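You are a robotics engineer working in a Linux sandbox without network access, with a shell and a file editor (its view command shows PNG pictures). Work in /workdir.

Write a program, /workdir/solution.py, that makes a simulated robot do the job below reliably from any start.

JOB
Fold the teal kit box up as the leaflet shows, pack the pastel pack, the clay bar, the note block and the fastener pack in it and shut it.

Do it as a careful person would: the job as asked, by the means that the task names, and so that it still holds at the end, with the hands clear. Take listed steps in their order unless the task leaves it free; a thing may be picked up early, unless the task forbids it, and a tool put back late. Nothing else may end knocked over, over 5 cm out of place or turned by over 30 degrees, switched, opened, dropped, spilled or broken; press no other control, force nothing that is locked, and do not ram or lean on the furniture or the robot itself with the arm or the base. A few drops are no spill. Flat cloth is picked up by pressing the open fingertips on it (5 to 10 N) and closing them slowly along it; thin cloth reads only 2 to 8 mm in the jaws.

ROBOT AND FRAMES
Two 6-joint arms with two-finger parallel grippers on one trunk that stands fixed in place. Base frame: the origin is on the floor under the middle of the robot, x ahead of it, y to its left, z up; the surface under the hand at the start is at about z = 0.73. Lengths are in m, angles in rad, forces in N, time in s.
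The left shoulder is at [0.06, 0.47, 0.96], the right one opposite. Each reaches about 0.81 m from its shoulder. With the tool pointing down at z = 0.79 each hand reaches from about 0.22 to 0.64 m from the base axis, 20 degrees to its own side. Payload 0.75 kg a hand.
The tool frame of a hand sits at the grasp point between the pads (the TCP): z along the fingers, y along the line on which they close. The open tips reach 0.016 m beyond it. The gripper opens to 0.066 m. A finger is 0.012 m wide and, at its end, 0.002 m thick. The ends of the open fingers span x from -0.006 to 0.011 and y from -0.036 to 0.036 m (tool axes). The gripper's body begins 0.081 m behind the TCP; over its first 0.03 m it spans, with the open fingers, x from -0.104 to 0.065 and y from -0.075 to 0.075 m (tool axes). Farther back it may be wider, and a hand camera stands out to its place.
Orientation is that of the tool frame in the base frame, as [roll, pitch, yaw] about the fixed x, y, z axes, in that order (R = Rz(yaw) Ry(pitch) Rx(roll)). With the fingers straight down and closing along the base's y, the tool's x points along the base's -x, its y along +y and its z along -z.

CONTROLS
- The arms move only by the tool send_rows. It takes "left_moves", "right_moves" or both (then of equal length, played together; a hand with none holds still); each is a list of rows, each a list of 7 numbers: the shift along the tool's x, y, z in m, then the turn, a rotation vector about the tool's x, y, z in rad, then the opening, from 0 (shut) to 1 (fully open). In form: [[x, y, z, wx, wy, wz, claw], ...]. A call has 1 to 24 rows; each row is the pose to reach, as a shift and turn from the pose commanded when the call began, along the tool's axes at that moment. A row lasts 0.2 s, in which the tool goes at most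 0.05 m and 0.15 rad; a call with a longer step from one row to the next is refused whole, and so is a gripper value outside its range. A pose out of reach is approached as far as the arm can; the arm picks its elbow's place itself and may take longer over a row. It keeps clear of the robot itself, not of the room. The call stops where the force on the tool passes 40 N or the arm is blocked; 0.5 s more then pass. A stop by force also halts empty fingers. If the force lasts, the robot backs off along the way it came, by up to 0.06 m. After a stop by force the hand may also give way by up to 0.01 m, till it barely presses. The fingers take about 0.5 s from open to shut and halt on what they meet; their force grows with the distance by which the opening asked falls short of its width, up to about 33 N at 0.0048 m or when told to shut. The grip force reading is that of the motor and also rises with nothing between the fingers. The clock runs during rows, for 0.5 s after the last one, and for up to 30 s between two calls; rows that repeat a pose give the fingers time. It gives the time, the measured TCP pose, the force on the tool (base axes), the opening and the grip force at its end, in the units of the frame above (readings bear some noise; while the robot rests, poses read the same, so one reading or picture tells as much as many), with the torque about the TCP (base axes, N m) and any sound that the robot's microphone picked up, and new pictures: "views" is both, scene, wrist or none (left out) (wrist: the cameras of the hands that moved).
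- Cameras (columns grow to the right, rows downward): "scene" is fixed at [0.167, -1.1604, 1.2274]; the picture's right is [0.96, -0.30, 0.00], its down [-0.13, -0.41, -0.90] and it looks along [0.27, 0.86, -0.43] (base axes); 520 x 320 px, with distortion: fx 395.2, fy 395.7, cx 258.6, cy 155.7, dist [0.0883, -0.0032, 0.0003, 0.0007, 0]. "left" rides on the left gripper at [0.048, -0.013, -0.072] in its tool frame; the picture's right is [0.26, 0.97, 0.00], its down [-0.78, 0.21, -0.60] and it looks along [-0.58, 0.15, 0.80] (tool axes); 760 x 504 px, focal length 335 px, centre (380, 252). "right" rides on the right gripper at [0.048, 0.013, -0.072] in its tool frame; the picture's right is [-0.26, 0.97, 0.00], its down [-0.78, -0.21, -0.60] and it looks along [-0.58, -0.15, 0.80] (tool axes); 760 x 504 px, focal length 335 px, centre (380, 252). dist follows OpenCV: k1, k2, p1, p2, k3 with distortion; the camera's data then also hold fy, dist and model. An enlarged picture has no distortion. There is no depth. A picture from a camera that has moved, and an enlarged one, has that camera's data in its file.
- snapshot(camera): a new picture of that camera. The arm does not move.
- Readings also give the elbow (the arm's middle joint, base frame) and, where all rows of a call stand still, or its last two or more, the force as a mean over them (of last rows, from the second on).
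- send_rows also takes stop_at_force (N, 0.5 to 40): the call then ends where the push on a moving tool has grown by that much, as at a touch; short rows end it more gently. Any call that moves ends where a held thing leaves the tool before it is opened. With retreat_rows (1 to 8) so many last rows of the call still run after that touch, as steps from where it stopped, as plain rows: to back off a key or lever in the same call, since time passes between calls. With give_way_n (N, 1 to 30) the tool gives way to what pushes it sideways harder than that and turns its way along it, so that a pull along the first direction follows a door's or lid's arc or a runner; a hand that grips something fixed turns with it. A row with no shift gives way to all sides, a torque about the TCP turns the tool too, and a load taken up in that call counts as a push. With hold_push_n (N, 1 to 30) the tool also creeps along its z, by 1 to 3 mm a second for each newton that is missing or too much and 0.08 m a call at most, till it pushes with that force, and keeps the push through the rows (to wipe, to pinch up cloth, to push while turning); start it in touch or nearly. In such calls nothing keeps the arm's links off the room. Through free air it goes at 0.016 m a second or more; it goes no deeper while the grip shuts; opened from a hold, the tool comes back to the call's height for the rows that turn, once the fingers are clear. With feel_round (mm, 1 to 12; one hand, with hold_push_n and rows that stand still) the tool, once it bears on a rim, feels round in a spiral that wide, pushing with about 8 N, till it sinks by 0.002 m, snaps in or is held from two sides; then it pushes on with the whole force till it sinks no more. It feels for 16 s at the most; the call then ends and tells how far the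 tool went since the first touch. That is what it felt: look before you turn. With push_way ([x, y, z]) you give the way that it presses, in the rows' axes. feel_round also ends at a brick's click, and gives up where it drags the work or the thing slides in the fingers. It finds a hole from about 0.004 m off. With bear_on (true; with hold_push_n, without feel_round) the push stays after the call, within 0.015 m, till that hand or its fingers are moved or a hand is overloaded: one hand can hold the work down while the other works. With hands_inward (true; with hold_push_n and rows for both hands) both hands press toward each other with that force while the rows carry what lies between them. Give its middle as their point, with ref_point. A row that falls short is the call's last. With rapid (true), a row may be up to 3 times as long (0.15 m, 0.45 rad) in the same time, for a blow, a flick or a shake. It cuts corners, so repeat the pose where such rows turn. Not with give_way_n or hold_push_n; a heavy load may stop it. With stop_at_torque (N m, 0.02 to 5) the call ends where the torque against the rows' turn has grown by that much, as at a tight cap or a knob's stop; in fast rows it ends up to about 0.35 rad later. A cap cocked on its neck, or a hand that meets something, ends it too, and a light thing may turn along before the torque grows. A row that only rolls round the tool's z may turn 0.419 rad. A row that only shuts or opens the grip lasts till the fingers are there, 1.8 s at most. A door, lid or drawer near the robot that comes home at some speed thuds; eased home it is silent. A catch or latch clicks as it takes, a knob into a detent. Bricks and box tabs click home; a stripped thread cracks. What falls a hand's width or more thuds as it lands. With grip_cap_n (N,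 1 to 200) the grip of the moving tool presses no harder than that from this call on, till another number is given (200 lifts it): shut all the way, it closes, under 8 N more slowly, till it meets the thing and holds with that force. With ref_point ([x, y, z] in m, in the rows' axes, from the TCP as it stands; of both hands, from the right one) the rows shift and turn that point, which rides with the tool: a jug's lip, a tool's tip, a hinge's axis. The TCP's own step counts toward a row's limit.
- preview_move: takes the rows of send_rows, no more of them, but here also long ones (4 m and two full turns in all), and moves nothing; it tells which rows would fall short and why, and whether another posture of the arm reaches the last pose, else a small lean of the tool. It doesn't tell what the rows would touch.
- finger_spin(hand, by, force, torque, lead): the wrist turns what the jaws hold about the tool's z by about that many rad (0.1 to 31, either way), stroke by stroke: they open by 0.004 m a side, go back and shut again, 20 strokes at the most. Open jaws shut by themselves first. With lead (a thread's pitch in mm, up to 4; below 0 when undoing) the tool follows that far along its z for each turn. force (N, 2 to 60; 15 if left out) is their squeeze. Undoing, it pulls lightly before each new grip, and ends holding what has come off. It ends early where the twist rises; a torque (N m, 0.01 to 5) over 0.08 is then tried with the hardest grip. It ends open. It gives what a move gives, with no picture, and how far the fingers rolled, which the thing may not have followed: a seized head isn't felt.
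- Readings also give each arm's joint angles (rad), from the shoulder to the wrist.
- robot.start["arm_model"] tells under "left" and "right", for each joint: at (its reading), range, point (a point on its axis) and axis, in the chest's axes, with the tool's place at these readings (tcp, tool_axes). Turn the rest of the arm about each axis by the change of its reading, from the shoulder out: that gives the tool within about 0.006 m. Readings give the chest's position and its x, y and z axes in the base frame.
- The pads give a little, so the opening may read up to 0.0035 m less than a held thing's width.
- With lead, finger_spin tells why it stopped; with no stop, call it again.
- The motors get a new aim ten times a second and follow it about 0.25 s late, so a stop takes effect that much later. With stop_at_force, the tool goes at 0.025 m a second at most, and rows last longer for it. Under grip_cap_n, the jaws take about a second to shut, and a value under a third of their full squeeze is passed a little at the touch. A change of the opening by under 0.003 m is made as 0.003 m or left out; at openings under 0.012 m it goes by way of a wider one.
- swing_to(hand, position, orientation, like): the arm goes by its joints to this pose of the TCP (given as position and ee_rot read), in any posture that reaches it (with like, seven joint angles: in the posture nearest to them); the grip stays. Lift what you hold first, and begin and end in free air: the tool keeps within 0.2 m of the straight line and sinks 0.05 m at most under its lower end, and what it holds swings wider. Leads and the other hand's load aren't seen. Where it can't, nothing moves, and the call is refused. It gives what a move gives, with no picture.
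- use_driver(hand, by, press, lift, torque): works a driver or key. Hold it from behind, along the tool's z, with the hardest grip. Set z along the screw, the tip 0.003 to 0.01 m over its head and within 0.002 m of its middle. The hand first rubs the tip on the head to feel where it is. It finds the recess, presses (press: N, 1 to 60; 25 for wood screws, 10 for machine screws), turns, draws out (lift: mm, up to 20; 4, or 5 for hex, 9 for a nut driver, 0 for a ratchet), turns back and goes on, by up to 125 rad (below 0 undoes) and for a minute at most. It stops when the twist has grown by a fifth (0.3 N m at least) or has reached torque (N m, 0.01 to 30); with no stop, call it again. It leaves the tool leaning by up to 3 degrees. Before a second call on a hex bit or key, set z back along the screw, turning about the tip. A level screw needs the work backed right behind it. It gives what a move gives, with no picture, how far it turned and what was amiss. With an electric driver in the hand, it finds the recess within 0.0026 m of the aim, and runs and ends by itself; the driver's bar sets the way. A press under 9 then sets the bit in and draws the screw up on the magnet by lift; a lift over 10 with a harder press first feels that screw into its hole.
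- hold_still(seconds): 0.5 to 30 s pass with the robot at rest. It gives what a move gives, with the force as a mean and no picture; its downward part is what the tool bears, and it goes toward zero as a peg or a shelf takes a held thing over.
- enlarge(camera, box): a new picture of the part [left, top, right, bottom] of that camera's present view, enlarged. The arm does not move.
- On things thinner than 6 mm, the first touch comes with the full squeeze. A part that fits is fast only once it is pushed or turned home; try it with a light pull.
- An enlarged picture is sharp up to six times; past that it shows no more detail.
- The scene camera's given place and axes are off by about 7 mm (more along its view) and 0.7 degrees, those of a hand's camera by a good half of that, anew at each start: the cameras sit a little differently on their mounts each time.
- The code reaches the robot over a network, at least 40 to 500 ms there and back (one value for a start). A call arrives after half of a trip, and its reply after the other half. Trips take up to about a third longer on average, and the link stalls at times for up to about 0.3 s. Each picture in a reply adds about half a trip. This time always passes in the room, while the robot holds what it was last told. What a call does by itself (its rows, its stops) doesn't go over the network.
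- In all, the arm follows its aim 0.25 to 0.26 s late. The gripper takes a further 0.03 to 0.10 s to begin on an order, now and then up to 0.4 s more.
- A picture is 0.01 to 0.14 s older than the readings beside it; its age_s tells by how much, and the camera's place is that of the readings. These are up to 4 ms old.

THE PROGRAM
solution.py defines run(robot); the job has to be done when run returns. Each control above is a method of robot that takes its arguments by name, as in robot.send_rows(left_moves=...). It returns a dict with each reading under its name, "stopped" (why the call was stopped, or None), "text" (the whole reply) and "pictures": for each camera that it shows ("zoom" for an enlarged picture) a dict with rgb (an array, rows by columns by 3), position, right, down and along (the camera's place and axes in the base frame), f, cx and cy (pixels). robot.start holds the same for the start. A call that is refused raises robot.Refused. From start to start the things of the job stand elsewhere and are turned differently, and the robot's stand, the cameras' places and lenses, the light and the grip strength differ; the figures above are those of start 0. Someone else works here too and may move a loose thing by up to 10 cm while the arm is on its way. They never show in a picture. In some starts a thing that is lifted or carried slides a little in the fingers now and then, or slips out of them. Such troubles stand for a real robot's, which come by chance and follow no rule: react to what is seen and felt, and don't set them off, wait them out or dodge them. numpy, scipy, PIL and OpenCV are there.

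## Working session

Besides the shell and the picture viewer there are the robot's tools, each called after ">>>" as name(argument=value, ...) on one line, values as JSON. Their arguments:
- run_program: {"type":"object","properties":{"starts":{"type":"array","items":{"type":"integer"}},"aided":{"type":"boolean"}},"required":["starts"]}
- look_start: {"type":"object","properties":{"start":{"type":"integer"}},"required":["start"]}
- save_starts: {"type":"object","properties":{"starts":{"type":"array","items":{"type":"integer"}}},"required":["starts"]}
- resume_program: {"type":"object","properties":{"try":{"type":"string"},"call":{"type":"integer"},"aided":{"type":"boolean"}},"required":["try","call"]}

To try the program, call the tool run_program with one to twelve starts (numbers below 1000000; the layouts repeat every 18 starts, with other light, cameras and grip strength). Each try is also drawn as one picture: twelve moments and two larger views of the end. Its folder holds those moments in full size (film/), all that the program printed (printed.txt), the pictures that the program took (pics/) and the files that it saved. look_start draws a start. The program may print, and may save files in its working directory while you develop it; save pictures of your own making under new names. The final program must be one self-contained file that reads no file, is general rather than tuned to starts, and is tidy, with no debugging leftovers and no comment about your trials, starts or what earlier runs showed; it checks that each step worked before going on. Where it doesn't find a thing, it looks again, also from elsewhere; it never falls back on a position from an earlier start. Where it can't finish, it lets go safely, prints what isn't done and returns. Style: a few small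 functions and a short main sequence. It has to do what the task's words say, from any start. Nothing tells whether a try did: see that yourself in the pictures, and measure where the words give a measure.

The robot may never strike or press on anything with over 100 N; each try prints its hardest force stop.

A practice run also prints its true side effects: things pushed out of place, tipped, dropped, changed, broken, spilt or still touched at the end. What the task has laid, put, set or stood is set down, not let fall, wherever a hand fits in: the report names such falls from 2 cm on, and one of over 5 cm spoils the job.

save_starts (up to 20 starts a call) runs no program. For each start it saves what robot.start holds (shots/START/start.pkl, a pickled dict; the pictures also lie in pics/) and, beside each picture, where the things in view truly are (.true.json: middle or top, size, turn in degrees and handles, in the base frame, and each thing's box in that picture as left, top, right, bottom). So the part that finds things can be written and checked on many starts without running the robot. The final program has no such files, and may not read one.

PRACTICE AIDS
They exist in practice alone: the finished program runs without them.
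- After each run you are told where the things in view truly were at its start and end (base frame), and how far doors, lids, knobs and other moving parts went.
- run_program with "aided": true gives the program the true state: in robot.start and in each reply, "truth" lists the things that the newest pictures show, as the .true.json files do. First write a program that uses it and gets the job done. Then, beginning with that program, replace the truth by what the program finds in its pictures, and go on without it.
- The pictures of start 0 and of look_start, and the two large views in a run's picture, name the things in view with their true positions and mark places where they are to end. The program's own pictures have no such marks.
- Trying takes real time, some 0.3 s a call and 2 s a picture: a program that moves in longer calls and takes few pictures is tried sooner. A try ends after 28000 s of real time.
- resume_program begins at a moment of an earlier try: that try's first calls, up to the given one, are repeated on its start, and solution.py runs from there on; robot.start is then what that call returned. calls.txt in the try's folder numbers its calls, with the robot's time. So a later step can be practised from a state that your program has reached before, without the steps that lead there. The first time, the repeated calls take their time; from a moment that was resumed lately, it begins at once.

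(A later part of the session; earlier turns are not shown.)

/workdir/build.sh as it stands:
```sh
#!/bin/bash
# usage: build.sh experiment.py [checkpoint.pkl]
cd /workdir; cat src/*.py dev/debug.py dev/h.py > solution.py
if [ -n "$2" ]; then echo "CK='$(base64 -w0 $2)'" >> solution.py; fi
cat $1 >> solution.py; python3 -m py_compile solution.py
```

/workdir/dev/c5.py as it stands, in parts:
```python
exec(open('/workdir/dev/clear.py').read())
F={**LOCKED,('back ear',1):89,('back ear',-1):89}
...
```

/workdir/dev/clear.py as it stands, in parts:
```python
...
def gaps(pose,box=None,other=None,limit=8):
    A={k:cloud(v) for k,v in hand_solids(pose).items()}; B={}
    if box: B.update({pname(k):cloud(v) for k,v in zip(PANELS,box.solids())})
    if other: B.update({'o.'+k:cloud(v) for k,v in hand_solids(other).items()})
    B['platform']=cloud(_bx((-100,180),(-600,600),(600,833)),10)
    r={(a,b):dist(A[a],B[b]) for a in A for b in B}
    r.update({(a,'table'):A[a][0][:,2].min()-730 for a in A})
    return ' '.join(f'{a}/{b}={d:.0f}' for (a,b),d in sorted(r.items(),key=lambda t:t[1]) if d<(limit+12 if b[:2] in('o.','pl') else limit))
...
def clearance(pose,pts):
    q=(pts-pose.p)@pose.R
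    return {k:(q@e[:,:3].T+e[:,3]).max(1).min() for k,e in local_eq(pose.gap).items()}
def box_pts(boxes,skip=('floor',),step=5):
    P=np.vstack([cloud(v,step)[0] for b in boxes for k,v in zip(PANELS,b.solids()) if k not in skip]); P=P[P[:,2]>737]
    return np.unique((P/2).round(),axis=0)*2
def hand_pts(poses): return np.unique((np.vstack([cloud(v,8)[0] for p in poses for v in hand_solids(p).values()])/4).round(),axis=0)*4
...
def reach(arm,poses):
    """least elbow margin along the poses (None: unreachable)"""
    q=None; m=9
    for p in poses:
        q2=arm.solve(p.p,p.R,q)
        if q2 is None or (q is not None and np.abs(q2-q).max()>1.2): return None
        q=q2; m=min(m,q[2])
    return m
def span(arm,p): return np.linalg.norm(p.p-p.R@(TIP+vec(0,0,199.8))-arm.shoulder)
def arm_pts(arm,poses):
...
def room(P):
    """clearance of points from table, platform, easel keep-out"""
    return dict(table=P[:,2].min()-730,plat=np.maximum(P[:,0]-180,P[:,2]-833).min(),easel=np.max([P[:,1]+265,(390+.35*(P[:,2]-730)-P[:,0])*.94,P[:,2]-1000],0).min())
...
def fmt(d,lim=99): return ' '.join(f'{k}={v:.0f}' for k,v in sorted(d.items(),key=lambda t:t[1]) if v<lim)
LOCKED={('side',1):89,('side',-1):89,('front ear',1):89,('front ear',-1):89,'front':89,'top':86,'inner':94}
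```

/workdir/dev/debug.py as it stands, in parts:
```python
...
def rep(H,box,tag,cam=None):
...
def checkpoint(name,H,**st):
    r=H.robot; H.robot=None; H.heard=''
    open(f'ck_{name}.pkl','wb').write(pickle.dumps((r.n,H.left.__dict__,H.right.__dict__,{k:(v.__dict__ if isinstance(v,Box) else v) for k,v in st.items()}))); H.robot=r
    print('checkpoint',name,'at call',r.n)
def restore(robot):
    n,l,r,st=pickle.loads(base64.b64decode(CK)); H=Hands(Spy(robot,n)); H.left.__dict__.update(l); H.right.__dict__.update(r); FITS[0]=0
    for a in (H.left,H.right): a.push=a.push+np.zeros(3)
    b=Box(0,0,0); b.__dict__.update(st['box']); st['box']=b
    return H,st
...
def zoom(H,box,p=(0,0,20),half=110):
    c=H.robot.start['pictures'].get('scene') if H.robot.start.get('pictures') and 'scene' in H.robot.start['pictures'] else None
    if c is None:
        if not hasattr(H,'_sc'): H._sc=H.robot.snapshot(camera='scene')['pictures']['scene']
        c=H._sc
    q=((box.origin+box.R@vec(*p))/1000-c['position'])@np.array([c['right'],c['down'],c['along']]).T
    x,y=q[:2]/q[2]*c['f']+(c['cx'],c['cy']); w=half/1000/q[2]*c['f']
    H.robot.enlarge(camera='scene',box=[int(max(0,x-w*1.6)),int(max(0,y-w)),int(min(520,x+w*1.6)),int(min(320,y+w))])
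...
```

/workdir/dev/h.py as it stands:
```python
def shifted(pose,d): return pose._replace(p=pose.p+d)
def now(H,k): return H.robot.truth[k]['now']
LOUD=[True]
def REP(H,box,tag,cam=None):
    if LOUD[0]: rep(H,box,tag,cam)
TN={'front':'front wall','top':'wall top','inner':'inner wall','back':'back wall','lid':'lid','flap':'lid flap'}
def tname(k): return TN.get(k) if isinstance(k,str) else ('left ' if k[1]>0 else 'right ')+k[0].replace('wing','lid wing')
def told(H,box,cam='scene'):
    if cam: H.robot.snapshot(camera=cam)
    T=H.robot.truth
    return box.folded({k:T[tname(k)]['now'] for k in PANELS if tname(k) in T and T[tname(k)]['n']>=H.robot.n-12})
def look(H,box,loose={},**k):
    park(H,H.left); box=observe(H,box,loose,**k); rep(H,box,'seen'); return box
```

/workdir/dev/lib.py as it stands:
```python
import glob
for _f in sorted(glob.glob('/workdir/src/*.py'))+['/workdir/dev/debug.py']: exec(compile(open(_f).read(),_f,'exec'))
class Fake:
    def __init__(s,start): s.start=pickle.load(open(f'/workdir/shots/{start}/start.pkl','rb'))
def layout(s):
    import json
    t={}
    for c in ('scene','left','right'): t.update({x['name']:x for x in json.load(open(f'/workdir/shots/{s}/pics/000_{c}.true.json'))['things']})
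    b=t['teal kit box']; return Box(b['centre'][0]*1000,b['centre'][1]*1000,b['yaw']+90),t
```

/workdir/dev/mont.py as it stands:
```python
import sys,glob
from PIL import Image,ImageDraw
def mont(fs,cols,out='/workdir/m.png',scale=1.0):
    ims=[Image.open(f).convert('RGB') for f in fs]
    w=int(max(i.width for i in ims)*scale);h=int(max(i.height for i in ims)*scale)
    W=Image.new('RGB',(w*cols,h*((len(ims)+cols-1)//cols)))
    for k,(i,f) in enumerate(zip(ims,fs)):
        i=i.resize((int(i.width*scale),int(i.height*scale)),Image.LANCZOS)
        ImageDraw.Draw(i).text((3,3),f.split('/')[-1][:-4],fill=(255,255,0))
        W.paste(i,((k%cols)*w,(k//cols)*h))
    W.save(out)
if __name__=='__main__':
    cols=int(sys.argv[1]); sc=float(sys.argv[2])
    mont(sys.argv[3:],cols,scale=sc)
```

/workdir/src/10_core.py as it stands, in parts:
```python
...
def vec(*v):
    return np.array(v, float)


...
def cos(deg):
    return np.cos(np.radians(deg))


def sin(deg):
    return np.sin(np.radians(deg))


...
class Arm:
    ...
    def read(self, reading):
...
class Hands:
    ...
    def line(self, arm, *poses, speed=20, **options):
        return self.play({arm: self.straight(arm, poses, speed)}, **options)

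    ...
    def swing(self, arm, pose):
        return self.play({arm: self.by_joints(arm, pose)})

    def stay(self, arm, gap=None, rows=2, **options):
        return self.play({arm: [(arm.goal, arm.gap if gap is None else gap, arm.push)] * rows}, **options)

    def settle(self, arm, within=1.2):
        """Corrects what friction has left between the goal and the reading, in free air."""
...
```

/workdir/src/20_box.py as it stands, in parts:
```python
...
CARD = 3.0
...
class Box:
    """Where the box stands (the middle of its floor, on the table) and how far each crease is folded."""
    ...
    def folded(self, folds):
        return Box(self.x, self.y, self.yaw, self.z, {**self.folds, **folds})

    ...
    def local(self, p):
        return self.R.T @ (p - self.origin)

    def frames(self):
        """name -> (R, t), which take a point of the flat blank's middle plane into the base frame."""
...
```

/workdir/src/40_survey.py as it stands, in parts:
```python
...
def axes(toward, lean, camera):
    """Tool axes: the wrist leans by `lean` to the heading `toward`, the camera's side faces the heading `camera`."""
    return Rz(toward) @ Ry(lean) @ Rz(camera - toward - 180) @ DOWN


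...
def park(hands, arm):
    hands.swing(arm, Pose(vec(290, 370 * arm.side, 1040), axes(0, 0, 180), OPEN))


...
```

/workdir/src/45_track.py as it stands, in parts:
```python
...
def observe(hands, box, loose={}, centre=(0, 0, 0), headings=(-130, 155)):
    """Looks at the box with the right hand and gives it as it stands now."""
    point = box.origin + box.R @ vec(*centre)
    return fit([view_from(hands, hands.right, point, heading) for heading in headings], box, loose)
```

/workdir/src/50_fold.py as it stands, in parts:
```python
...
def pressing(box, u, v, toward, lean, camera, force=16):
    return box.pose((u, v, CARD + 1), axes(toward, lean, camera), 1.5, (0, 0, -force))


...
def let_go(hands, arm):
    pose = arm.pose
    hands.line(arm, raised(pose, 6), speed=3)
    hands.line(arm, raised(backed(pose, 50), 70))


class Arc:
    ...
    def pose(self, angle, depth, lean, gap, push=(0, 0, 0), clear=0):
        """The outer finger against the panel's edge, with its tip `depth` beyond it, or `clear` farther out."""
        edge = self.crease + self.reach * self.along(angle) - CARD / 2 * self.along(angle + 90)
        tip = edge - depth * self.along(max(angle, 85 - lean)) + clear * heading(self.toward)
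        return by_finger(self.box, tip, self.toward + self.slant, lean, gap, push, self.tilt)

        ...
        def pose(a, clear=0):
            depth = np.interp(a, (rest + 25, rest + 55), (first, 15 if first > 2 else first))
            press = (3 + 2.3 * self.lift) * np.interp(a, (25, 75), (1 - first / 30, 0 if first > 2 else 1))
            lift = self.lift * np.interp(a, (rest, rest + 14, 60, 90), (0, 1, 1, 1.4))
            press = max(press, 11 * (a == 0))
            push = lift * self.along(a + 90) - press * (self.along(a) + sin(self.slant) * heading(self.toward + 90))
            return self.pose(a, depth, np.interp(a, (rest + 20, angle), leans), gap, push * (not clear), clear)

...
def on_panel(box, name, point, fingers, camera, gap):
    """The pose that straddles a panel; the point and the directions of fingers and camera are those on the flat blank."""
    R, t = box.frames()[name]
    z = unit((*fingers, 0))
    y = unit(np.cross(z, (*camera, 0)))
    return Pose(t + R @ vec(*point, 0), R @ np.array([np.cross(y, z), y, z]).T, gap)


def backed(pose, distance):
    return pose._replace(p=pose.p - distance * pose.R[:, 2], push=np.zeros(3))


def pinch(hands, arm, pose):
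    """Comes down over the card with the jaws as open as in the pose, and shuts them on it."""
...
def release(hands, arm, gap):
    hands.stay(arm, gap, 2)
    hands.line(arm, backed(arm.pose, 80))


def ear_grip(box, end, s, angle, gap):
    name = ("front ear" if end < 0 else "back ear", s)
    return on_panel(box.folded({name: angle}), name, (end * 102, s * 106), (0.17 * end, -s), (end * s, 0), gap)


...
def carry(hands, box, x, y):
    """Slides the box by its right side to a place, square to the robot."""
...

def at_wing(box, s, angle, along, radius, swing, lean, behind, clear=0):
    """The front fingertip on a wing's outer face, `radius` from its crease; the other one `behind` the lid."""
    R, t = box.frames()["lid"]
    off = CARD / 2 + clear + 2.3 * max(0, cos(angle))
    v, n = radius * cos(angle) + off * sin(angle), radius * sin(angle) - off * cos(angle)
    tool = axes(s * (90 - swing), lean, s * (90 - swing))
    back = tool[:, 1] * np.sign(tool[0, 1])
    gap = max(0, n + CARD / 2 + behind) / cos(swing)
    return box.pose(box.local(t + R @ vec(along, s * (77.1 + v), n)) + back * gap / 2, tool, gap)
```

```bash
cd /workdir
cat > dev/c6.py <<'E'
exec(open('/workdir/dev/clear.py').read())
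F={**LOCKED,('back ear',1):89,('back ear',-1):89,'back':55,'lid':37}
def wing_grip(box,s,angle,beta,gap,u0=198,r=22):
    return on_panel(box.folded({('wing',s):angle}),('wing',s),(u0,s*(77.1+r)),(-cos(beta),-s*sin(beta)),(0,s),gap)
box=Box(310,-130,0,730,F)
for u0,r in ((198,22),(198,18),(203,22),(190,20)):
  for beta in (0,15,25,35,45):
    o=[]
    for a in (0,30,60,90,110,130,140,150,160):
        b=box.folded({('wing',-1):a}); P=box_pts([b],skip=('floor',('wing',-1)),step=3)
        o.append(min(clearance(wing_grip(box,-1,a,beta,3,u0,r),P).values()))
    print(u0,r,beta,np.round(o))
for X,Y,yaw in ((310,-100,0),(290,-100,0),(290,-130,0),(290,-160,0),(290,-100,20),(290,-130,20),(290,-100,40),(290,-130,40),(290,-160,40)):
    box=Box(X,Y,yaw,730,F)
    print(X,Y,yaw,[[int(span(Rr,wing_grip(box,s,a,b,3))) for a,b in ((0,0),(0,15),(45,15),(90,25),(150,35))] for s in (1,-1)])
E
python3 dev/c6.py
```

```text
198 22 0 [  3.   3.  -1.  -8. -12. -12. -12. -12.  -9.]
198 22 15 [ 12.  12.  12.   8.  -0.  -7. -11. -12. -12.]
198 22 25 [ 16.  15.  15.  15.   7.  -3.  -7. -11. -12.]
198 22 35 [ 16.  15.  14.  14.  13.   4.  -2.  -7. -12.]
198 22 45 [ 15.  14.  14.  14.  14.   6.  -4. -11. -11.]
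198 18 0 [  2.  -0.  -5. -10. -12. -12. -12. -12.  -8.]
198 18 15 [  8.   8.   8.   4.  -4.  -9. -11. -12. -12.]
198 18 25 [ 12.  11.  11.  11.   4.  -4.  -8. -11. -12.]
198 18 35 [ 12.  11.  10.  11.   9.   2.  -4.  -8. -12.]
198 18 45 [ 11.  11.  10.  11.  11.   5.  -6. -11. -11.]
203 22 0 [  4.   4.  -0.  -7. -12. -11. -11. -12. -10.]
203 22 15 [ 13.  13.  13.   8.  -1.  -8. -11. -12. -12.]
203 22 25 [ 16.  15.  15.  15.   7.  -2.  -6. -11. -12.]
203 22 35 [ 15.  15.  15.  15.  12.   4.  -2.  -6. -12.]
203 22 45 [ 15.  14.  14.  14.  13.   8.  -3.  -7. -11.]
190 20 0 [  3.  -1.  -4.  -8. -12. -12. -12. -12.  -8.]
190 20 15 [  9.   9.   9.   6.   0.  -7. -11. -12. -12.]
190 20 25 [ 14.  13.  13.  13.   7.  -1.  -6. -10. -12.]
190 20 35 [ 14.  13.  13.  13.  12.   1.  -8.  -8. -12.]
190 20 45 [ 13.  12.  12.  12.  12.   2.  -8. -11. -11.]
310 -100 0 [[581, 626, 581, 506, 421], [443, 409, 381, 377, 496]]
290 -100 0 [[570, 616, 571, 498, 409], [428, 393, 367, 366, 486]]
290 -130 0 [[546, 590, 545, 471, 385], [410, 378, 348, 342, 460]]
290 -160 0 [[522, 566, 520, 445, 363], [393, 364, 331, 320, 435]]
290 -100 20 [[569, 605, 554, 475, 423], [470, 451, 409, 378, 478]]
290 -130 20 [[544, 579, 527, 448, 400], [451, 435, 390, 356, 453]]
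290 -100 40 [[557, 581, 525, 448, 439], [508, 505, 453, 399, 467]]
290 -130 40 [[530, 553, 498, 421, 416], [488, 488, 435, 378, 441]]
290 -160 40 [[504, 526, 470, 394, 394], [469, 472, 418, 357, 415]]
```

```bash
cd /workdir; cat > dev/c6.py <<'E'
exec(open('/workdir/dev/clear.py').read())
F={**LOCKED,('back ear',1):89,('back ear',-1):89,'back':55,'lid':34}
def wing_grip(box,s,angle,beta,gap,u0=201,r=25):
    return on_panel(box.folded({('wing',s):angle}),('wing',s),(u0,s*(77.1+r)),(-cos(beta),-s*sin(beta)),(0,s),gap)
def flap_grip(box,angle,gap,v=0,r=14):
    return on_panel(box.folded({'flap':angle}),'flap',(232.3+r,v),(-1,0),(0,-1),gap)
for X,Y in ((300,-110),(300,-172)):
  box=Box(X,Y,0,730,F)
  tw={s:[wing_grip(box,s,a,np.interp(a,(40,125),(0,35)),3) for a in np.linspace(0,148,12)] for s in (1,-1)}
  fl=[flap_grip(box.folded({'back':np.interp(a,(30,140),(55,30)),'lid':np.interp(a,(30,140),(34,5))}),a,3,-20) for a in np.linspace(0,142,12)]
  P={k:arm_pts(Rr,v) for k,v in (('L',tw[1]),('R',tw[-1]),('flap',fl))}
  print(X,Y,[reach(Rr,v) for v in (tw[1],tw[-1],fl)],[fmt(room(p)) for p in P.values()])
  T={k:cKDTree(p) for k,p in P.items()}
  B=box_pts([box])
  for u,v,tow,lean,cam in ((-15,12,100,32,90),(-30,15,100,42,90),(-30,15,100,42,-90),(-35,15,105,42,180),(-35,15,100,42,10),(-35,15,95,45,-90),(-35,15,95,45,-110),(-35,10,110,45,20)):
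    h=pressing(box,u,v,tow,lean,cam); A=arm_pts(L,[h])
    print('  ',u,v,tow,lean,cam,int(span(L,h)),reach(L,[h]) is not None,{k:int(t.query(A)[0].min()) for k,t in T.items()},fmt(clearance(h,B),15),fmt(room(A),30))
E
python3 dev/c6.py
```

```text
300 -110 [np.float64(0.782473833486508), np.float64(1.4654747565739576), np.float64(1.3565952827819723)] ['plat=88', 'easel=17 plat=88', 'table=22 plat=51 easel=73']
   -15 12 100 32 90 503 True {'L': 0, 'R': 0, 'flap': 0} f-=10 cam=14 table=2 plat=20
   -30 15 100 42 90 468 True {'L': 4, 'R': 16, 'flap': 0} f-=-6 f+=4 rail=11 plat=0 table=2
   -30 15 100 42 -90 464 True {'L': 30, 'R': 63, 'flap': 4} f+=-7 f-=-3 rail=11 plat=0 table=2
   -35 15 105 42 180 463 True {'L': 4, 'R': 48, 'flap': 0} f+=-7 f-=-4 rail=11 table=2 plat=8
   -35 15 100 42 10 463 False {'L': 33, 'R': 48, 'flap': 4} f-=-11 f+=-3 rail=11 cam=14 plat=-33 table=2
   -35 15 95 45 -90 459 True {'L': 41, 'R': 62, 'flap': 5} f+=-9 f-=-7 rail=11 plat=0 table=2
   -35 15 95 45 -110 460 True {'L': 31, 'R': 61, 'flap': 0} f+=-12 f-=-1 rail=11 table=-2 plat=0
   -35 10 110 45 20 459 False {'L': 36, 'R': 50, 'flap': 4} f-=-12 f+=-7 rail=6 cam=14 plat=-41 table=2
300 -172 [np.float64(1.1920976385839186), np.float64(1.723792183127575), np.float64(1.5780039764245595)] ['easel=49 plat=88', 'easel=-5 plat=88', 'easel=17 table=22 plat=54']
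   -15 12 100 32 90 560 True {'L': 0, 'R': 0, 'flap': 0} f-=10 cam=14 table=2 plat=20
   -30 15 100 42 90 525 True {'L': 4, 'R': 16, 'flap': 0} f-=-6 f+=4 rail=11 plat=0 table=2
   -30 15 100 42 -90 521 True {'L': 32, 'R': 62, 'flap': 0} f+=-7 f-=-3 rail=11 plat=0 table=2
   -35 15 105 42 180 520 True {'L': 4, 'R': 50, 'flap': 0} f+=-7 f-=-4 rail=10 table=2 plat=8
   -35 15 100 42 10 520 True {'L': 36, 'R': 47, 'flap': 4} f-=-11 f+=-3 rail=11 cam=14 plat=-33 table=2
   -35 15 95 45 -90 515 True {'L': 42, 'R': 62, 'flap': 4} f+=-9 f-=-7 rail=11 plat=0 table=2
   -35 15 95 45 -110 516 True {'L': 31, 'R': 63, 'flap': 4} f+=-12 f-=-1 rail=11 table=-2 plat=0
   -35 10 110 45 20 517 True {'L': 37, 'R': 50, 'flap': 4} f-=-12 f+=-7 rail=5 cam=14 plat=-41 table=2
```

```bash
cd /workdir; cat > dev/c6.py <<'E'
exec(open('/workdir/dev/clear.py').read())
F={**LOCKED,('back ear',1):89,('back ear',-1):89,'back':55,'lid':34}
def wing_grip(box,s,angle,beta,gap,u0=204,r=27):
    return on_panel(box.folded({('wing',s):angle}),('wing',s),(u0,s*(77.1+r)),(-cos(beta),-s*sin(beta)),(0,s),gap)
def flap_grip(box,angle,gap,v=0,r=14,cam=1):
    return on_panel(box.folded({'flap':angle}),'flap',(232.3+r,v),(-1,0),(0,cam),gap)
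for X,Y in ((322,-115),(322,-172)):
  box=Box(X,Y,0,730,F)
  tw={s:[wing_grip(box,s,a,np.interp(a,(40,125),(0,40)),3) for a in np.linspace(0,158,12)] for s in (1,-1)}
  fl={c:[flap_grip(box.folded({'back':np.interp(a,(30,135),(55,35)),'lid':np.interp(a,(30,135),(34,10))}),a,3,-35,cam=c) for a in np.linspace(0,135,12)] for c in (1,-1)}
  ears=[ear_grip(box,1,s,a,3) for s in (1,-1) for a in np.linspace(0,149,10)]
  P={k:arm_pts(Rr,v) for k,v in (('L',tw[1]),('R',tw[-1]),('flap+',fl[1]),('flap-',fl[-1]),('ears',ears))}
  print(X,Y,[reach(Rr,v) for v in (tw[1],tw[-1],fl[1],fl[-1])],[fmt(room(p)) for p in P.values()])
  print(gaps(fl[-1][-1],box.folded({'back':35,'lid':10,'flap':135,('wing',1):90,('wing',-1):90}),limit=15))
  T={k:cKDTree(p) for k,p in P.items()}
  B=box_pts([box],skip=('floor','front','top','inner',('front ear',1)))
  for v,z,lean,cam in ((50,30,28,90),(50,30,28,-90),(45,30,40,90),(45,30,40,-90),(40,31,48,-90),(40,31,48,90)):
    h=box.pose((-63,v,z),axes(90,lean,cam),10); A=arm_pts(L,[h])
    print('  ',v,z,lean,cam,int(span(L,h)),reach(L,[h]) is not None,{k:int(t.query(A)[0].min()) for k,t in T.items()},fmt(clearance(h,B),15),fmt(room(A),30))
E
python3 dev/c6.py
```

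```text
322 -115 [np.float64(0.6344320380616834), np.float64(1.2347010876227469), None, np.float64(1.3447220149871524)] ['easel=79', 'easel=3', 'easel=33 table=38 plat=60', 'table=38 easel=53 plat=59', 'easel=1 table=26 plat=84']
rail/RBE=-3 f+/flap=-0 f-/flap=0 f+/lid=6 f-/lid=9 rail/back=13
   50 30 28 90 480 True {'L': 0, 'R': 14, 'flap+': 19, 'flap-': 4, 'ears': 0} f+=8 f-=8 plat=4 table=26
   50 30 28 -90 474 True {'L': 8, 'R': 47, 'flap+': 46, 'flap-': 8, 'ears': 0} f-=5 f+=7 plat=4 table=26
   45 30 40 90 451 True {'L': 0, 'R': 31, 'flap+': 45, 'flap-': 14, 'ears': 0} f+=4 f-=7 plat=4 table=26
   45 30 40 -90 447 True {'L': 32, 'R': 58, 'flap+': 65, 'flap-': 17, 'ears': 0} f-=0 f+=7 plat=4 table=26
   40 31 48 -90 434 True {'L': 44, 'R': 66, 'flap+': 63, 'flap-': 22, 'ears': 0} f-=-3 f+=7 plat=4 table=26
   40 31 48 90 438 True {'L': 4, 'R': 42, 'flap+': 61, 'flap-': 18, 'ears': 0} f+=1 f-=7 plat=4 table=26
322 -172 [None, np.float64(1.5053665770585287), None, np.float64(1.538391419440234)] ['easel=37', 'easel=-24', 'easel=29 table=38 plat=62', 'easel=9 table=38 plat=62', 'easel=-31 table=26 plat=84']
rail/RBE=-3 f+/flap=-0 f-/flap=0 f+/lid=6 f-/lid=9 rail/back=13
   50 30 28 90 532 True {'L': 0, 'R': 14, 'flap+': 20, 'flap-': 4, 'ears': 0} f+=7 f-=7 plat=4 table=26
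   50 30 28 -90 526 True {'L': 8, 'R': 47, 'flap+': 47, 'flap-': 11, 'ears': 0} f-=4 f+=7 plat=4 table=26
   45 30 40 90 503 True {'L': 0, 'R': 31, 'flap+': 46, 'flap-': 16, 'ears': 0} f+=3 f-=7 plat=4 table=26
   45 30 40 -90 498 True {'L': 32, 'R': 58, 'flap+': 66, 'flap-': 21, 'ears': 0} f-=-0 f+=6 plat=4 table=26
   40 31 48 -90 485 True {'L': 41, 'R': 64, 'flap+': 66, 'flap-': 26, 'ears': 0} f-=-3 f+=7 plat=4 table=26
   40 31 48 90 489 True {'L': 4, 'R': 42, 'flap+': 62, 'flap-': 18, 'ears': 0} f+=1 f-=7 plat=4 table=26
```

```bash
cd /workdir; python3 - <<'E'
import re
s=open('src/50_fold.py').read()
i=s.index('def at_wing(')
s=s[:i]+'''def wing_grip(box, s, angle, gap):
    """The grip on a wing's far corner. The hand tilts outward as the wing turns, to keep the inner finger off the lid."""
    tilt = np.interp(angle, (40, 125), (0, 40))
    return on_panel(box.folded({("wing", s): angle}), ("wing", s), (203, 103 * s), (-cos(tilt), -s * sin(tilt)), (0, s), gap)


def on_front_wall(box, gap):
    """The left hand's grip on the front wall, which leaves the room over the box to the right hand."""
    return box.pose((-63, 40, 31), axes(90, 42, -90), gap)
'''
open('src/50_fold.py','w').write(s)
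E
cat > dev/e25.py <<'E'
def run(robot):
    H,st=restore(robot); box=st['box']; L,Rr=H.left,H.right
    g=lambda b,l,gap: wing_grip(box.folded({'back':b,'lid':l}),-1,0,gap)
    H.line(Rr,g(91,6,12),speed=6); H.line(Rr,g(91,6,0)); H.stay(Rr,0,3); rep(H,box,'pinch','scene')
    H.robot.hold_still(seconds=12)
    for b,l in ((88,20),(70,42),(50,62)):
        H.line(Rr,g(b,l,0),speed=8); rep(H,box,f'{b} {l}','scene')
    H.line(Rr,g(55,34,0),speed=8); release(H,Rr,30); let_go(H,L); rep(H,box,'free','scene')
    box=box.folded({'back':55,'lid':34})
    box=look(H,box,{'back':(30,80),'lid':(0,60)},centre=(60,0,60))
    box=carry(H,box,322,-115)
    box=look(H,box,{'back':(30,80),'lid':(0,60)},centre=(60,0,60)); park(H,Rr)
    checkpoint('stand',H,box=box)
    pinch(H,L,on_front_wall(box,30)); H.line(L,L.pose._replace(push=vec(0,0,-8))); rep(H,box,'held','left')
    checkpoint('held',H,box=box)
    s=-1
    pinch(H,Rr,wing_grip(box,s,0,36)); rep(H,box,'wing','right')
    for a in (45,90,115,135,148,160):
        H.line(Rr,*[wing_grip(box,s,x,0) for x in np.linspace(a-12,a,2)]); rep(H,box,f'tw{a}','scene')
    zoom(H,box,(50,0,100),130)
    H.robot.hold_still(seconds=12)
    H.line(Rr,*[wing_grip(box,s,x,0) for x in np.linspace(150,95,5)]); release(H,Rr,20); rep(H,box,'rel','scene')
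    checkpoint('wing1',H,box=box)
E
./build.sh dev/e25.py runs/049_start7/ck_backup.pkl
```

```text
(no output)
```

>>> resume_program(try="runs/049_start7", call=379, aided=true)

```text
start 7: the program ran to its end; ended at 1007 s after 75 calls; force stops 0; side effects: kit box front is still touched; kit box inner is still touched; kit box left side is still touched; picture: runs/051_start7/film.png
truly, at the start (base frame, m): teal kit box middle [0.335, -0.153, 0.731], turned -84.0 degrees; pastel pack middle [0.423, 0.202, 0.747], turned -82.0 degrees; teal kit box inside top [0.337, -0.152, 0.733], turned -84.0 degrees; clay bar middle [0.333, 0.19, 0.748], turned -82.0 degrees; note block middle [0.436, 0.1, 0.747], turned -82.0 degrees; fastener pack middle [0.347, 0.088, 0.748], turned -82.0 degrees; school goods board middle [0.384, 0.151, 0.734], turned -82.0 degrees; teal kit box left front ear middle [0.235, -0.06, 0.731], turned to -0.0 degrees (shut 90.0, open 0.0); teal kit box left side middle [0.325, -0.05, 0.731], turned to 0.0 degrees (shut 90.0, open 0.0); teal kit box front wall middle [0.248, -0.162, 0.731], turned to -0.0 degrees (shut 90.0, open 0.0); teal kit box wall top middle [0.223, -0.164, 0.731], turned to -0.0 degrees (shut 90.0, open 0.0); teal kit box inner wall middle [0.198, -0.167, 0.731], turned to -0.0 degrees (shut 90.0, open 0.0); teal kit box left back ear middle [0.412, -0.041, 0.731], turned to 0.0 degrees (shut 90.0, open 0.0); teal kit box left lid wing middle [0.499, -0.042, 0.731], turned to 0.0 degrees (shut 90.0, open 0.0); teal kit box back wall middle [0.423, -0.143, 0.731], turned to -0.0 degrees (shut 90.0, open 0.0); teal kit box right front ear middle [0.256, -0.265, 0.731], turned to -0.0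 degrees (shut 90.0, open 0.0)
truly, at the end (base frame, m): teal kit box middle [0.313, -0.115, 0.731], turned -90.0 degrees; pastel pack middle [0.423, 0.202, 0.747], turned -82.0 degrees; teal kit box inside top [0.315, -0.115, 0.733], turned -90.0 degrees; clay bar middle [0.333, 0.19, 0.748], turned -82.0 degrees; note block middle [0.436, 0.1, 0.747], turned -82.0 degrees; fastener pack middle [0.347, 0.088, 0.748], turned -82.0 degrees; teal kit box wall top middle [0.25, -0.115, 0.775], turned to 83.6 degrees (shut 90.0, open 0.0); teal kit box inner wall middle [0.253, -0.115, 0.754], turned to 97.0 degrees (shut 90.0, open 0.0); teal kit box front wall middle [0.246, -0.115, 0.753], turned to 90.0 degrees (shut 90.0, open 0.0); teal kit box left side middle [0.313, -0.034, 0.753], turned to 91.5 degrees (shut 90.0, open 0.0); teal kit box lid flap middle [0.458, -0.116, 0.894], turned to 0.8 degrees (shut 90.0, open 0.0); teal kit box right lid wing middle [0.416, -0.192, 0.829], turned to 91.5 degrees (shut 90.0, open 0.0); teal kit box left back ear middle [0.377, -0.059, 0.752], turned to 89.0 degrees (shut 90.0, open 0.0); teal kit box right side middle [0.313, -0.196, 0.753], turned to 91.7 degrees (shut 90.0, open 0.0); teal kit box lid middle [0.431, -0.116, 0.821], turned to 21.8 degrees (shut 90.0, open 0.0); teal kit box back wall middle [0.394, -0.115, 0.747], turned to 47.3 degrees (shut 90.0, open 0.0)
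truly, parts that move: teal kit box left front ear turns from 90 (shut) to 0 (open) degrees: -0 at the start, -0 to -0 on the way, -0 at the end; teal kit box left side turns from 90 (shut) to 0 (open) degrees: 0 at the start, 0 to 91.7 on the way, 91.5 at the end; teal kit box front wall turns from 90 (shut) to 0 (open) degrees: -0 at the start, -0 to 90.3 on the way, 90 at the end; teal kit box wall top turns from 90 (shut) to 0 (open) degrees: -0 at the start, -0 to 83.7 on the way, 83.6 at the end; teal kit box inner wall turns from 90 (shut) to 0 (open) degrees: -0 at the start, -0 to 97 on the way, 97 at the end; teal kit box left back ear turns from 90 (shut) to 0 (open) degrees: 0 at the start, 0 to 90 on the way, 89 at the end; teal kit box left lid wing turns from 90 (shut) to 0 (open) degrees: 0 at the start, 0 to 0.1 on the way, 0.1 at the end; teal kit box back wall turns from 90 (shut) to 0 (open) degrees: -0 at the start, -0 to 90.6 on the way, 47.3 at the end
[383] pinch: back=89 front=89 inner=95 LBE=90 LS=92 RFE=90 RS=91 top=84 box(-8 -7 -0 y-1 t0) |l -17 8 5 e -2 -4 1 F -3 6 28 w1.3 g0
[386] 88 20: back=87 box(-8 -8 -0 y-2 t0) |l -17 8 5 e -2 -4 1 F -2 6 27 w1.3 g0
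[388] 70 42: back=69 box(-8 -8 -0 y-2 t0) |l -17 8 5 e -2 -4 1 F -3 5 28 w1.3 g0
[390] 50 62: back=49 box(-8 -8 -0 y-2 t0) |l -17 8 5 e -2 -4 1 F -2 5 29 w1.3 g0
[396] free: lid=29 RBE=90? box(-8 -7 -0 y-2 t0)
  fit1: 310.6 -102.5 -2.5 front=89~1 top=85~3 inner=94~3 back=46~1 lid=30~1 LS=94~1 LFE=88~3 LBE=90~3 RS=94~1 RFE=86~1 RBE=89~3 n=277/375
[403] seen:  box(-7 -3 -0 y-0 t0)
  fit2: 318.8 -110.8 0.4 front=89~1 top=85~3 inner=94~3 back=46~1 lid=30~1 LS=94~1 LFE=88~3 LBE=91~3 RS=96~1 RFE=86~1 RBE=89~3 n=282/383
[417] seen: back=47? box(-7 -2 -0 y-0 t0)
checkpoint stand at call 418
   ! 426 left hand out of reach, approached as far as the arm can: row 1 (row 1: the arm would meet the 
[427] held: inner=97 box(-4 -3 1 y-0 t0) |l -61 39 30 e 0 0 0 F -1 2 5 w8.6 g33
checkpoint held at call 427
[435] wing:  box(-4 -3 -0 y1 t0) |l -62 39 29 e -0 -0 -0 F -1 2 6 w8.6 g34
[437] tw45: RLW=44 box(-4 -3 -0 y1 t0) |l -62 39 29 e -0 -0 -0 F -0 2 7 w8.6 g33
[439] tw90: lid=40 RLW=90 box(-3 -2 1 y1 t0) |l -61 39 29 e 0 -0 -0 F 0 3 5 w8.6 g34
[441] tw115: RLW=116 box(-2 -1 2 y2 t1) |l -61 39 29 e 1 -0 -0 F -1 3 6 w8.6 g33
[443] tw135: lid=32 flap=-2 RLW=135 box(-2 -2 1 y2 t0) |l -60 38 29 e 1 -1 -0 F 0 2 8 w8.6 g32
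[445] tw148: lid=27 flap=-29 RLW=147 box(-4 -3 1 y1 t1) |l -61 38 30 e 1 -1 0 F -0 4 7 w8.6 g33
[447] tw160: lid=20 flap=-26 RLW=152 box(-5 -4 2 y-0 t1) |l -61 38 30 e 0 -1 0 F -1 6 9 w8.6 g33
[454] rel: lid=22 flap=1 RLW=92 box(-6 -4 -0 y-0 t0) |l -63 38 29 e -1 -1 -0 F 1 1 6 w8.6 g33
checkpoint wing1 at call 454
```

```bash
cd /workdir; grep -n "would meet" -r runs/051_start7/*.txt | cut -c1-400; tail -5 runs/051_start7/calls.txt | cut -c1-300; ls runs/051_start7/pics | grep png | tr '\n' ' '; python3 dev/mont.py 2 0.8 runs/051_start7/pics/*zoom.png runs/051_start7/fit02.jpg
```

```text
runs/051_start7/printed.txt:11:   ! 426 left hand out of reach, approached as far as the arm can: row 1 (row 1: the arm would meet the 
450 999.6 s hold_still
451 1003.1 s send_rows
452 1004.6 s send_rows
453 1006.5 s send_rows
454 1006.9 s snapshot
438_zoom.png 442_scene.png 445_scene.png 447_scene.png 449_scene.png 455_scene.png 459_right.png 462_right.png 473_right.png 476_right.png 487_left.png 495_right.png 497_scene.png 499_scene.png 501_scene.png 503_scene.png 505_scene.png 507_scene.png 508_scene.png 509_zoom.png 514_scene.png 
```

View /workdir/m.png

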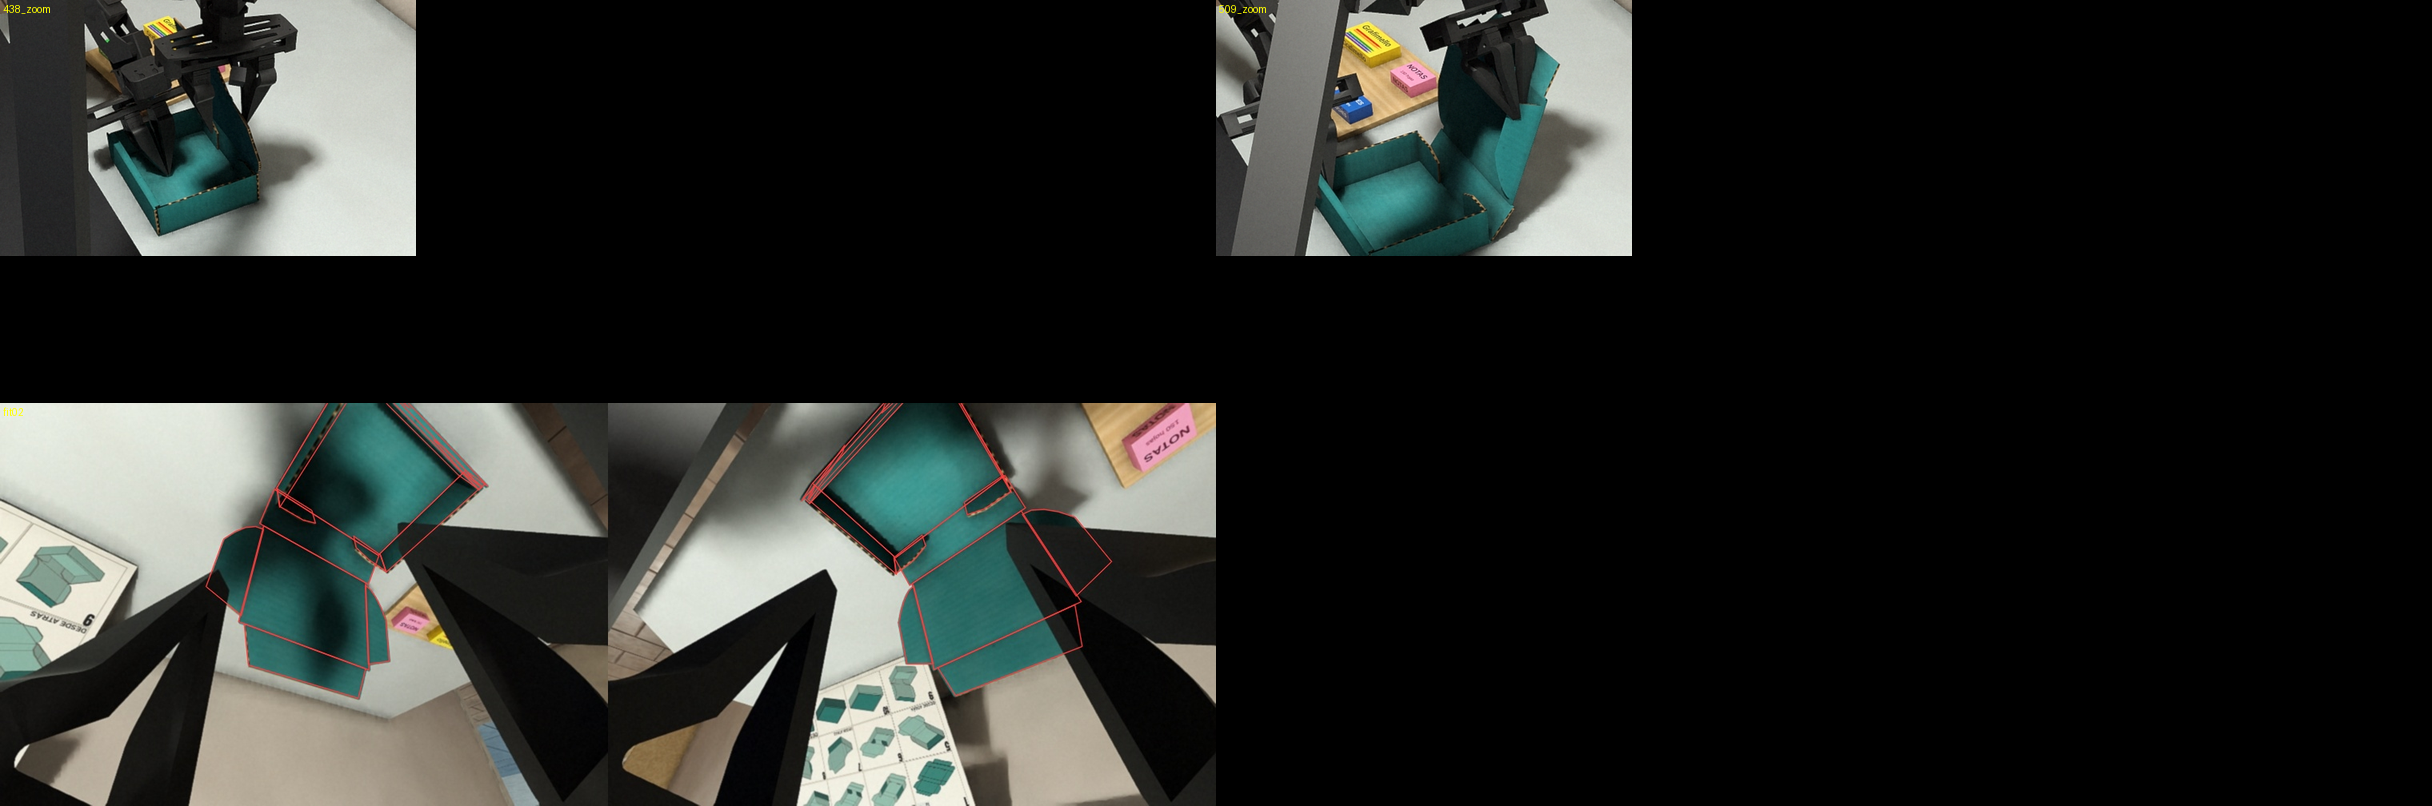

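```bash
cd /workdir
cat > dev/c6.py <<'E'
exec(open('/workdir/dev/clear.py').read())
F={**LOCKED,('back ear',1):89,('back ear',-1):89,'back':55,'lid':34,('wing',1):92,('wing',-1):92}
def flap_grip(box,angle,gap,v=0,r=14,cam=-1):
    return on_panel(box.folded({'flap':angle}),'flap',(232.3+r,v),(-1,0),(0,cam),gap)
box=Box(328,-115,0,730,F); T=cKDTree(arm_pts(L,[on_front_wall(box,10)]))
for v in (-35,-10):
  for b,l,a in ((35,10,135),(35,0,135),(25,0,135),(25,0,142),(15,0,142),(5,0,142),(20,20,135),(10,20,138),(30,-10,142),(30,-10,148)):
    bb=box.folded({'back':b,'lid':l,'flap':a}); g=flap_grip(bb,a,3,v)
    print(v,b,l,a,int(span(Rr,g)),reach(Rr,[g]) is not None,int(T.query(arm_pts(Rr,[g]))[0].min()),fmt(clearance(g,box_pts([bb],skip=('floor','flap'))),12),fmt(room(hand_pts([g])),25))
E
python3 dev/c6.py
```

```text
-35 35 10 135 412 True 29 rail=-3 
-35 35 0 135 415 True 38 rail=1 
-35 25 0 135 428 True 51 rail=5 
-35 25 0 142 429 True 51 rail=3 table=22
-35 15 0 142 440 True 60 f+=6 rail=7 table=14
-35 5 0 142 454 True 71  table=10
-35 20 20 135 418 True 39 rail=2 
-35 10 20 138 428 True 48 rail=7 table=18
-35 30 -10 142 430 True 56 rail=5 f+=7 
-35 30 -10 148 432 True 48 rail=-5 f+=5 cam=8 table=14
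-10 35 10 135 431 True 17 rail=8 
-10 35 0 135 435 True 28 rail=9 
-10 25 0 135 447 True 33 rail=11 
-10 25 0 142 448 True 29 rail=5 table=22
-10 15 0 142 459 True 40 rail=7 f+=10 table=14
-10 5 0 142 472 True 56  table=10
-10 20 20 135 438 True 24 rail=8 
-10 10 20 138 448 True 25 rail=8 table=18
-10 30 -10 142 449 True 35 rail=7 f+=11 
-10 30 -10 148 451 True 25 rail=-1 f+=7 table=14
```

```bash
cd /workdir; cat >> src/50_fold.py <<'E'


def fold_wing(hands, box, s):
    """Pulls the lid upright by a wing and twists the wing well past square."""
    arm, rest, upright = hands.right, box.folds.get(("wing", s), 0), box.folded({"back": 58, "lid": 36})
    start = wing_grip(upright, s, rest, 36)._replace(p=wing_grip(box, s, rest, 36).p)
    hands.swing(arm, backed(start, 80))
    hands.line(arm, backed(start, 30))
    hands.settle(arm)
    hands.line(arm, start, wing_grip(upright, s, rest, 8), speed=8)
    hands.stay(arm, 0, 3)
    REP(hands, box, 'pinched', 'scene')
    hands.line(arm, *[wing_grip(upright, s, a, 0) for a in np.linspace(rest, 163, 13)])
    REP(hands, box, 'twisted', 'scene')
    hands.robot.hold_still(seconds=12)
    hands.line(arm, *[wing_grip(upright, s, a, 0) for a in np.linspace(163, 100, 6)])
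    REP(hands, box, 'back', 'scene')
    release(hands, arm, 20)
    REP(hands, box, 'released', 'scene')


def flap_grip(box, back, lid, flap, gap):
    return on_panel(box.folded({"back": back, "lid": lid, "flap": flap}), "flap", (247, -10), (-1, 0), (0, -1), gap)


def on_flap(box, angle, radius, force=0, clear=0):
    """The shut fingers' tip on the flap's outer face, with the lid flat on the table."""
    R, t = box.folded({"back": 0, "lid": 0, "flap": angle}).frames()["flap"]
    point = box.local(t + R @ vec(232.3 + radius, -10, -CARD / 2 - clear))
    return box.pose(point, axes(-140, 24, -90), 1.5, force * box.R.T @ R[:, 2])
E
cat > dev/e26.py <<'E'
def run(robot):
    H,st=restore(robot); box=st['box']; L,Rr=H.left,H.right
    box=box.folded({('wing',-1):92})
    box=observe(H,box,{'back':(30,80),'lid':(0,60)},centre=(60,0,60))
    fold_wing(H,box,1); box=box.folded({('wing',1):92})
    box=observe(H,box,{'back':(30,80),'lid':(0,60),('wing',1):(0,110),('wing',-1):(0,110),'flap':(-20,20)},centre=(60,0,60))
    checkpoint('wings',H,box=box)
    b,l=box.folds['back'],box.folds['lid']
    pinch(H,Rr,flap_grip(box,b,l,0,36)); rep(H,box,'pinch','scene')
    for f in (.25,.5,.75,1):
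        H.line(Rr,*[flap_grip(box,b+x*(8-b),l*(1-x),130*x,0) for x in np.linspace(f-.17,f,3)]); rep(H,box,f'tw{f}','scene')
    H.line(Rr,*[flap_grip(box,8,0,a,0) for a in (115,100,85)]); release(H,Rr,24); rep(H,box,'rel','scene')
    checkpoint('flap1',H,box=box)
    zoom(H,box,(100,0,30),130)
E
./build.sh dev/e26.py runs/051_start7/ck_wing1.pkl
```

```text
(no output)
```

>>> resume_program(try="runs/051_start7", call=454, aided=true)

```text
start 7: the program crashed; ended at 1017 s after 6 calls; force stops 0; side effects: kit box front is still touched; kit box inner is still touched; picture: runs/052_start7/film.png
truly, at the start (base frame, m): teal kit box middle [0.335, -0.153, 0.731], turned -84.0 degrees; pastel pack middle [0.423, 0.202, 0.747], turned -82.0 degrees; teal kit box inside top [0.337, -0.152, 0.733], turned -84.0 degrees; clay bar middle [0.333, 0.19, 0.748], turned -82.0 degrees; note block middle [0.436, 0.1, 0.747], turned -82.0 degrees; fastener pack middle [0.347, 0.088, 0.748], turned -82.0 degrees; school goods board middle [0.384, 0.151, 0.734], turned -82.0 degrees; teal kit box left front ear middle [0.235, -0.06, 0.731], turned to -0.0 degrees (shut 90.0, open 0.0); teal kit box left side middle [0.325, -0.05, 0.731], turned to 0.0 degrees (shut 90.0, open 0.0); teal kit box front wall middle [0.248, -0.162, 0.731], turned to -0.0 degrees (shut 90.0, open 0.0); teal kit box wall top middle [0.223, -0.164, 0.731], turned to -0.0 degrees (shut 90.0, open 0.0); teal kit box inner wall middle [0.198, -0.167, 0.731], turned to -0.0 degrees (shut 90.0, open 0.0); teal kit box left back ear middle [0.412, -0.041, 0.731], turned to 0.0 degrees (shut 90.0, open 0.0); teal kit box left lid wing middle [0.499, -0.042, 0.731], turned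 to 0.0 degrees (shut 90.0, open 0.0); teal kit box back wall middle [0.423, -0.143, 0.731], turned to -0.0 degrees (shut 90.0, open 0.0); teal kit box right front ear middle [0.256, -0.265, 0.731], turned to -0.0 degrees (shut 90.0, open 0.0)
truly, at the end (base frame, m): teal kit box middle [0.313, -0.115, 0.731], turned -90.0 degrees; pastel pack middle [0.423, 0.202, 0.747], turned -82.0 degrees; teal kit box inside top [0.315, -0.115, 0.733], turned -90.0 degrees; clay bar middle [0.333, 0.19, 0.748], turned -82.0 degrees; note block middle [0.436, 0.1, 0.747], turned -82.0 degrees; fastener pack middle [0.347, 0.088, 0.748], turned -82.0 degrees; teal kit box wall top middle [0.25, -0.115, 0.775], turned to 83.6 degrees (shut 90.0, open 0.0); teal kit box inner wall middle [0.253, -0.115, 0.754], turned to 97.0 degrees (shut 90.0, open 0.0); teal kit box front wall middle [0.246, -0.115, 0.753], turned to 89.9 degrees (shut 90.0, open 0.0); teal kit box left side middle [0.313, -0.034, 0.753], turned to 91.5 degrees (shut 90.0, open 0.0); teal kit box left back ear middle [0.377, -0.059, 0.752], turned to 89.0 degrees (shut 90.0, open 0.0); teal kit box right side middle [0.313, -0.196, 0.753], turned to 91.7 degrees (shut 90.0, open 0.0); teal kit box back wall middle [0.394, -0.115, 0.747], turned to 47.3 degrees (shut 90.0, open 0.0); teal kit box right back ear middle [0.376, -0.172, 0.752], turned to 89.8 degrees (shut 90.0, open 0.0); teal kit box left lid wing middle [0.432, -0.022, 0.823], turned to 0.1 degrees (shut 90.0, open 0.0); teal kit box lid middle [0.431, -0.115, 0.821], turned to 21.8 degrees (shut 90.0, open 0.0)
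truly, parts that move: teal kit box left front ear turns from 90 (shut) to 0 (open) degrees: -0 at the start, -0 to -0 on the way, -0 at the end; teal kit box left side turns from 90 (shut) to 0 (open) degrees: 0 at the start, 0 to 91.7 on the way, 91.5 at the end; teal kit box front wall turns from 90 (shut) to 0 (open) degrees: -0 at the start, -0 to 90.3 on the way, 89.9 at the end; teal kit box wall top turns from 90 (shut) to 0 (open) degrees: -0 at the start, -0 to 83.7 on the way, 83.6 at the end; teal kit box inner wall turns from 90 (shut) to 0 (open) degrees: -0 at the start, -0 to 97 on the way, 97 at the end; teal kit box left back ear turns from 90 (shut) to 0 (open) degrees: 0 at the start, 0 to 90 on the way, 89 at the end; teal kit box left lid wing turns from 90 (shut) to 0 (open) degrees: 0 at the start, 0 to 0.1 on the way, 0.1 at the end; teal kit box back wall turns from 90 (shut) to 0 (open) degrees: -0 at the start, -0 to 90.6 on the way, 47.3 at the end
  fit1: 319.7 -112.7 0.1 front=89~1 top=85~3 inner=94~3 back=47~1 lid=22~1 LS=94~1 LFE=87~1 LBE=91~3 RS=96~1 RFE=86~1 RBE=89~3 RLW=94~2 n=265/383
Traceback (most recent call last):
  File "solution.py", line 1031, in run
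    fold_wing(H,box,1); box=box.folded({('wing',1):92})
    ~~~~~~~~~^^^^^^^^^
  File "solution.py", line 916, in fold_wing
    hands.swing(arm, backed(start, 80))
    ~~~~~~~~~~~^^^^^^^^^^^^^^^^^^^^^^^^
  File "solution.py", line 262, in swing
    return self.play({arm: self.by_joints(arm, pose)})
                           ~~~~~~~~~~~~~~^^^^^^^^^^^
  File "solution.py", line 242, in by_joints
    raise Failed(f"the {arm.name} hand cannot reach {np.round(pose.p)}")
<run_path>.Failed: the right hand cannot reach [444.  -9. 931.]
```

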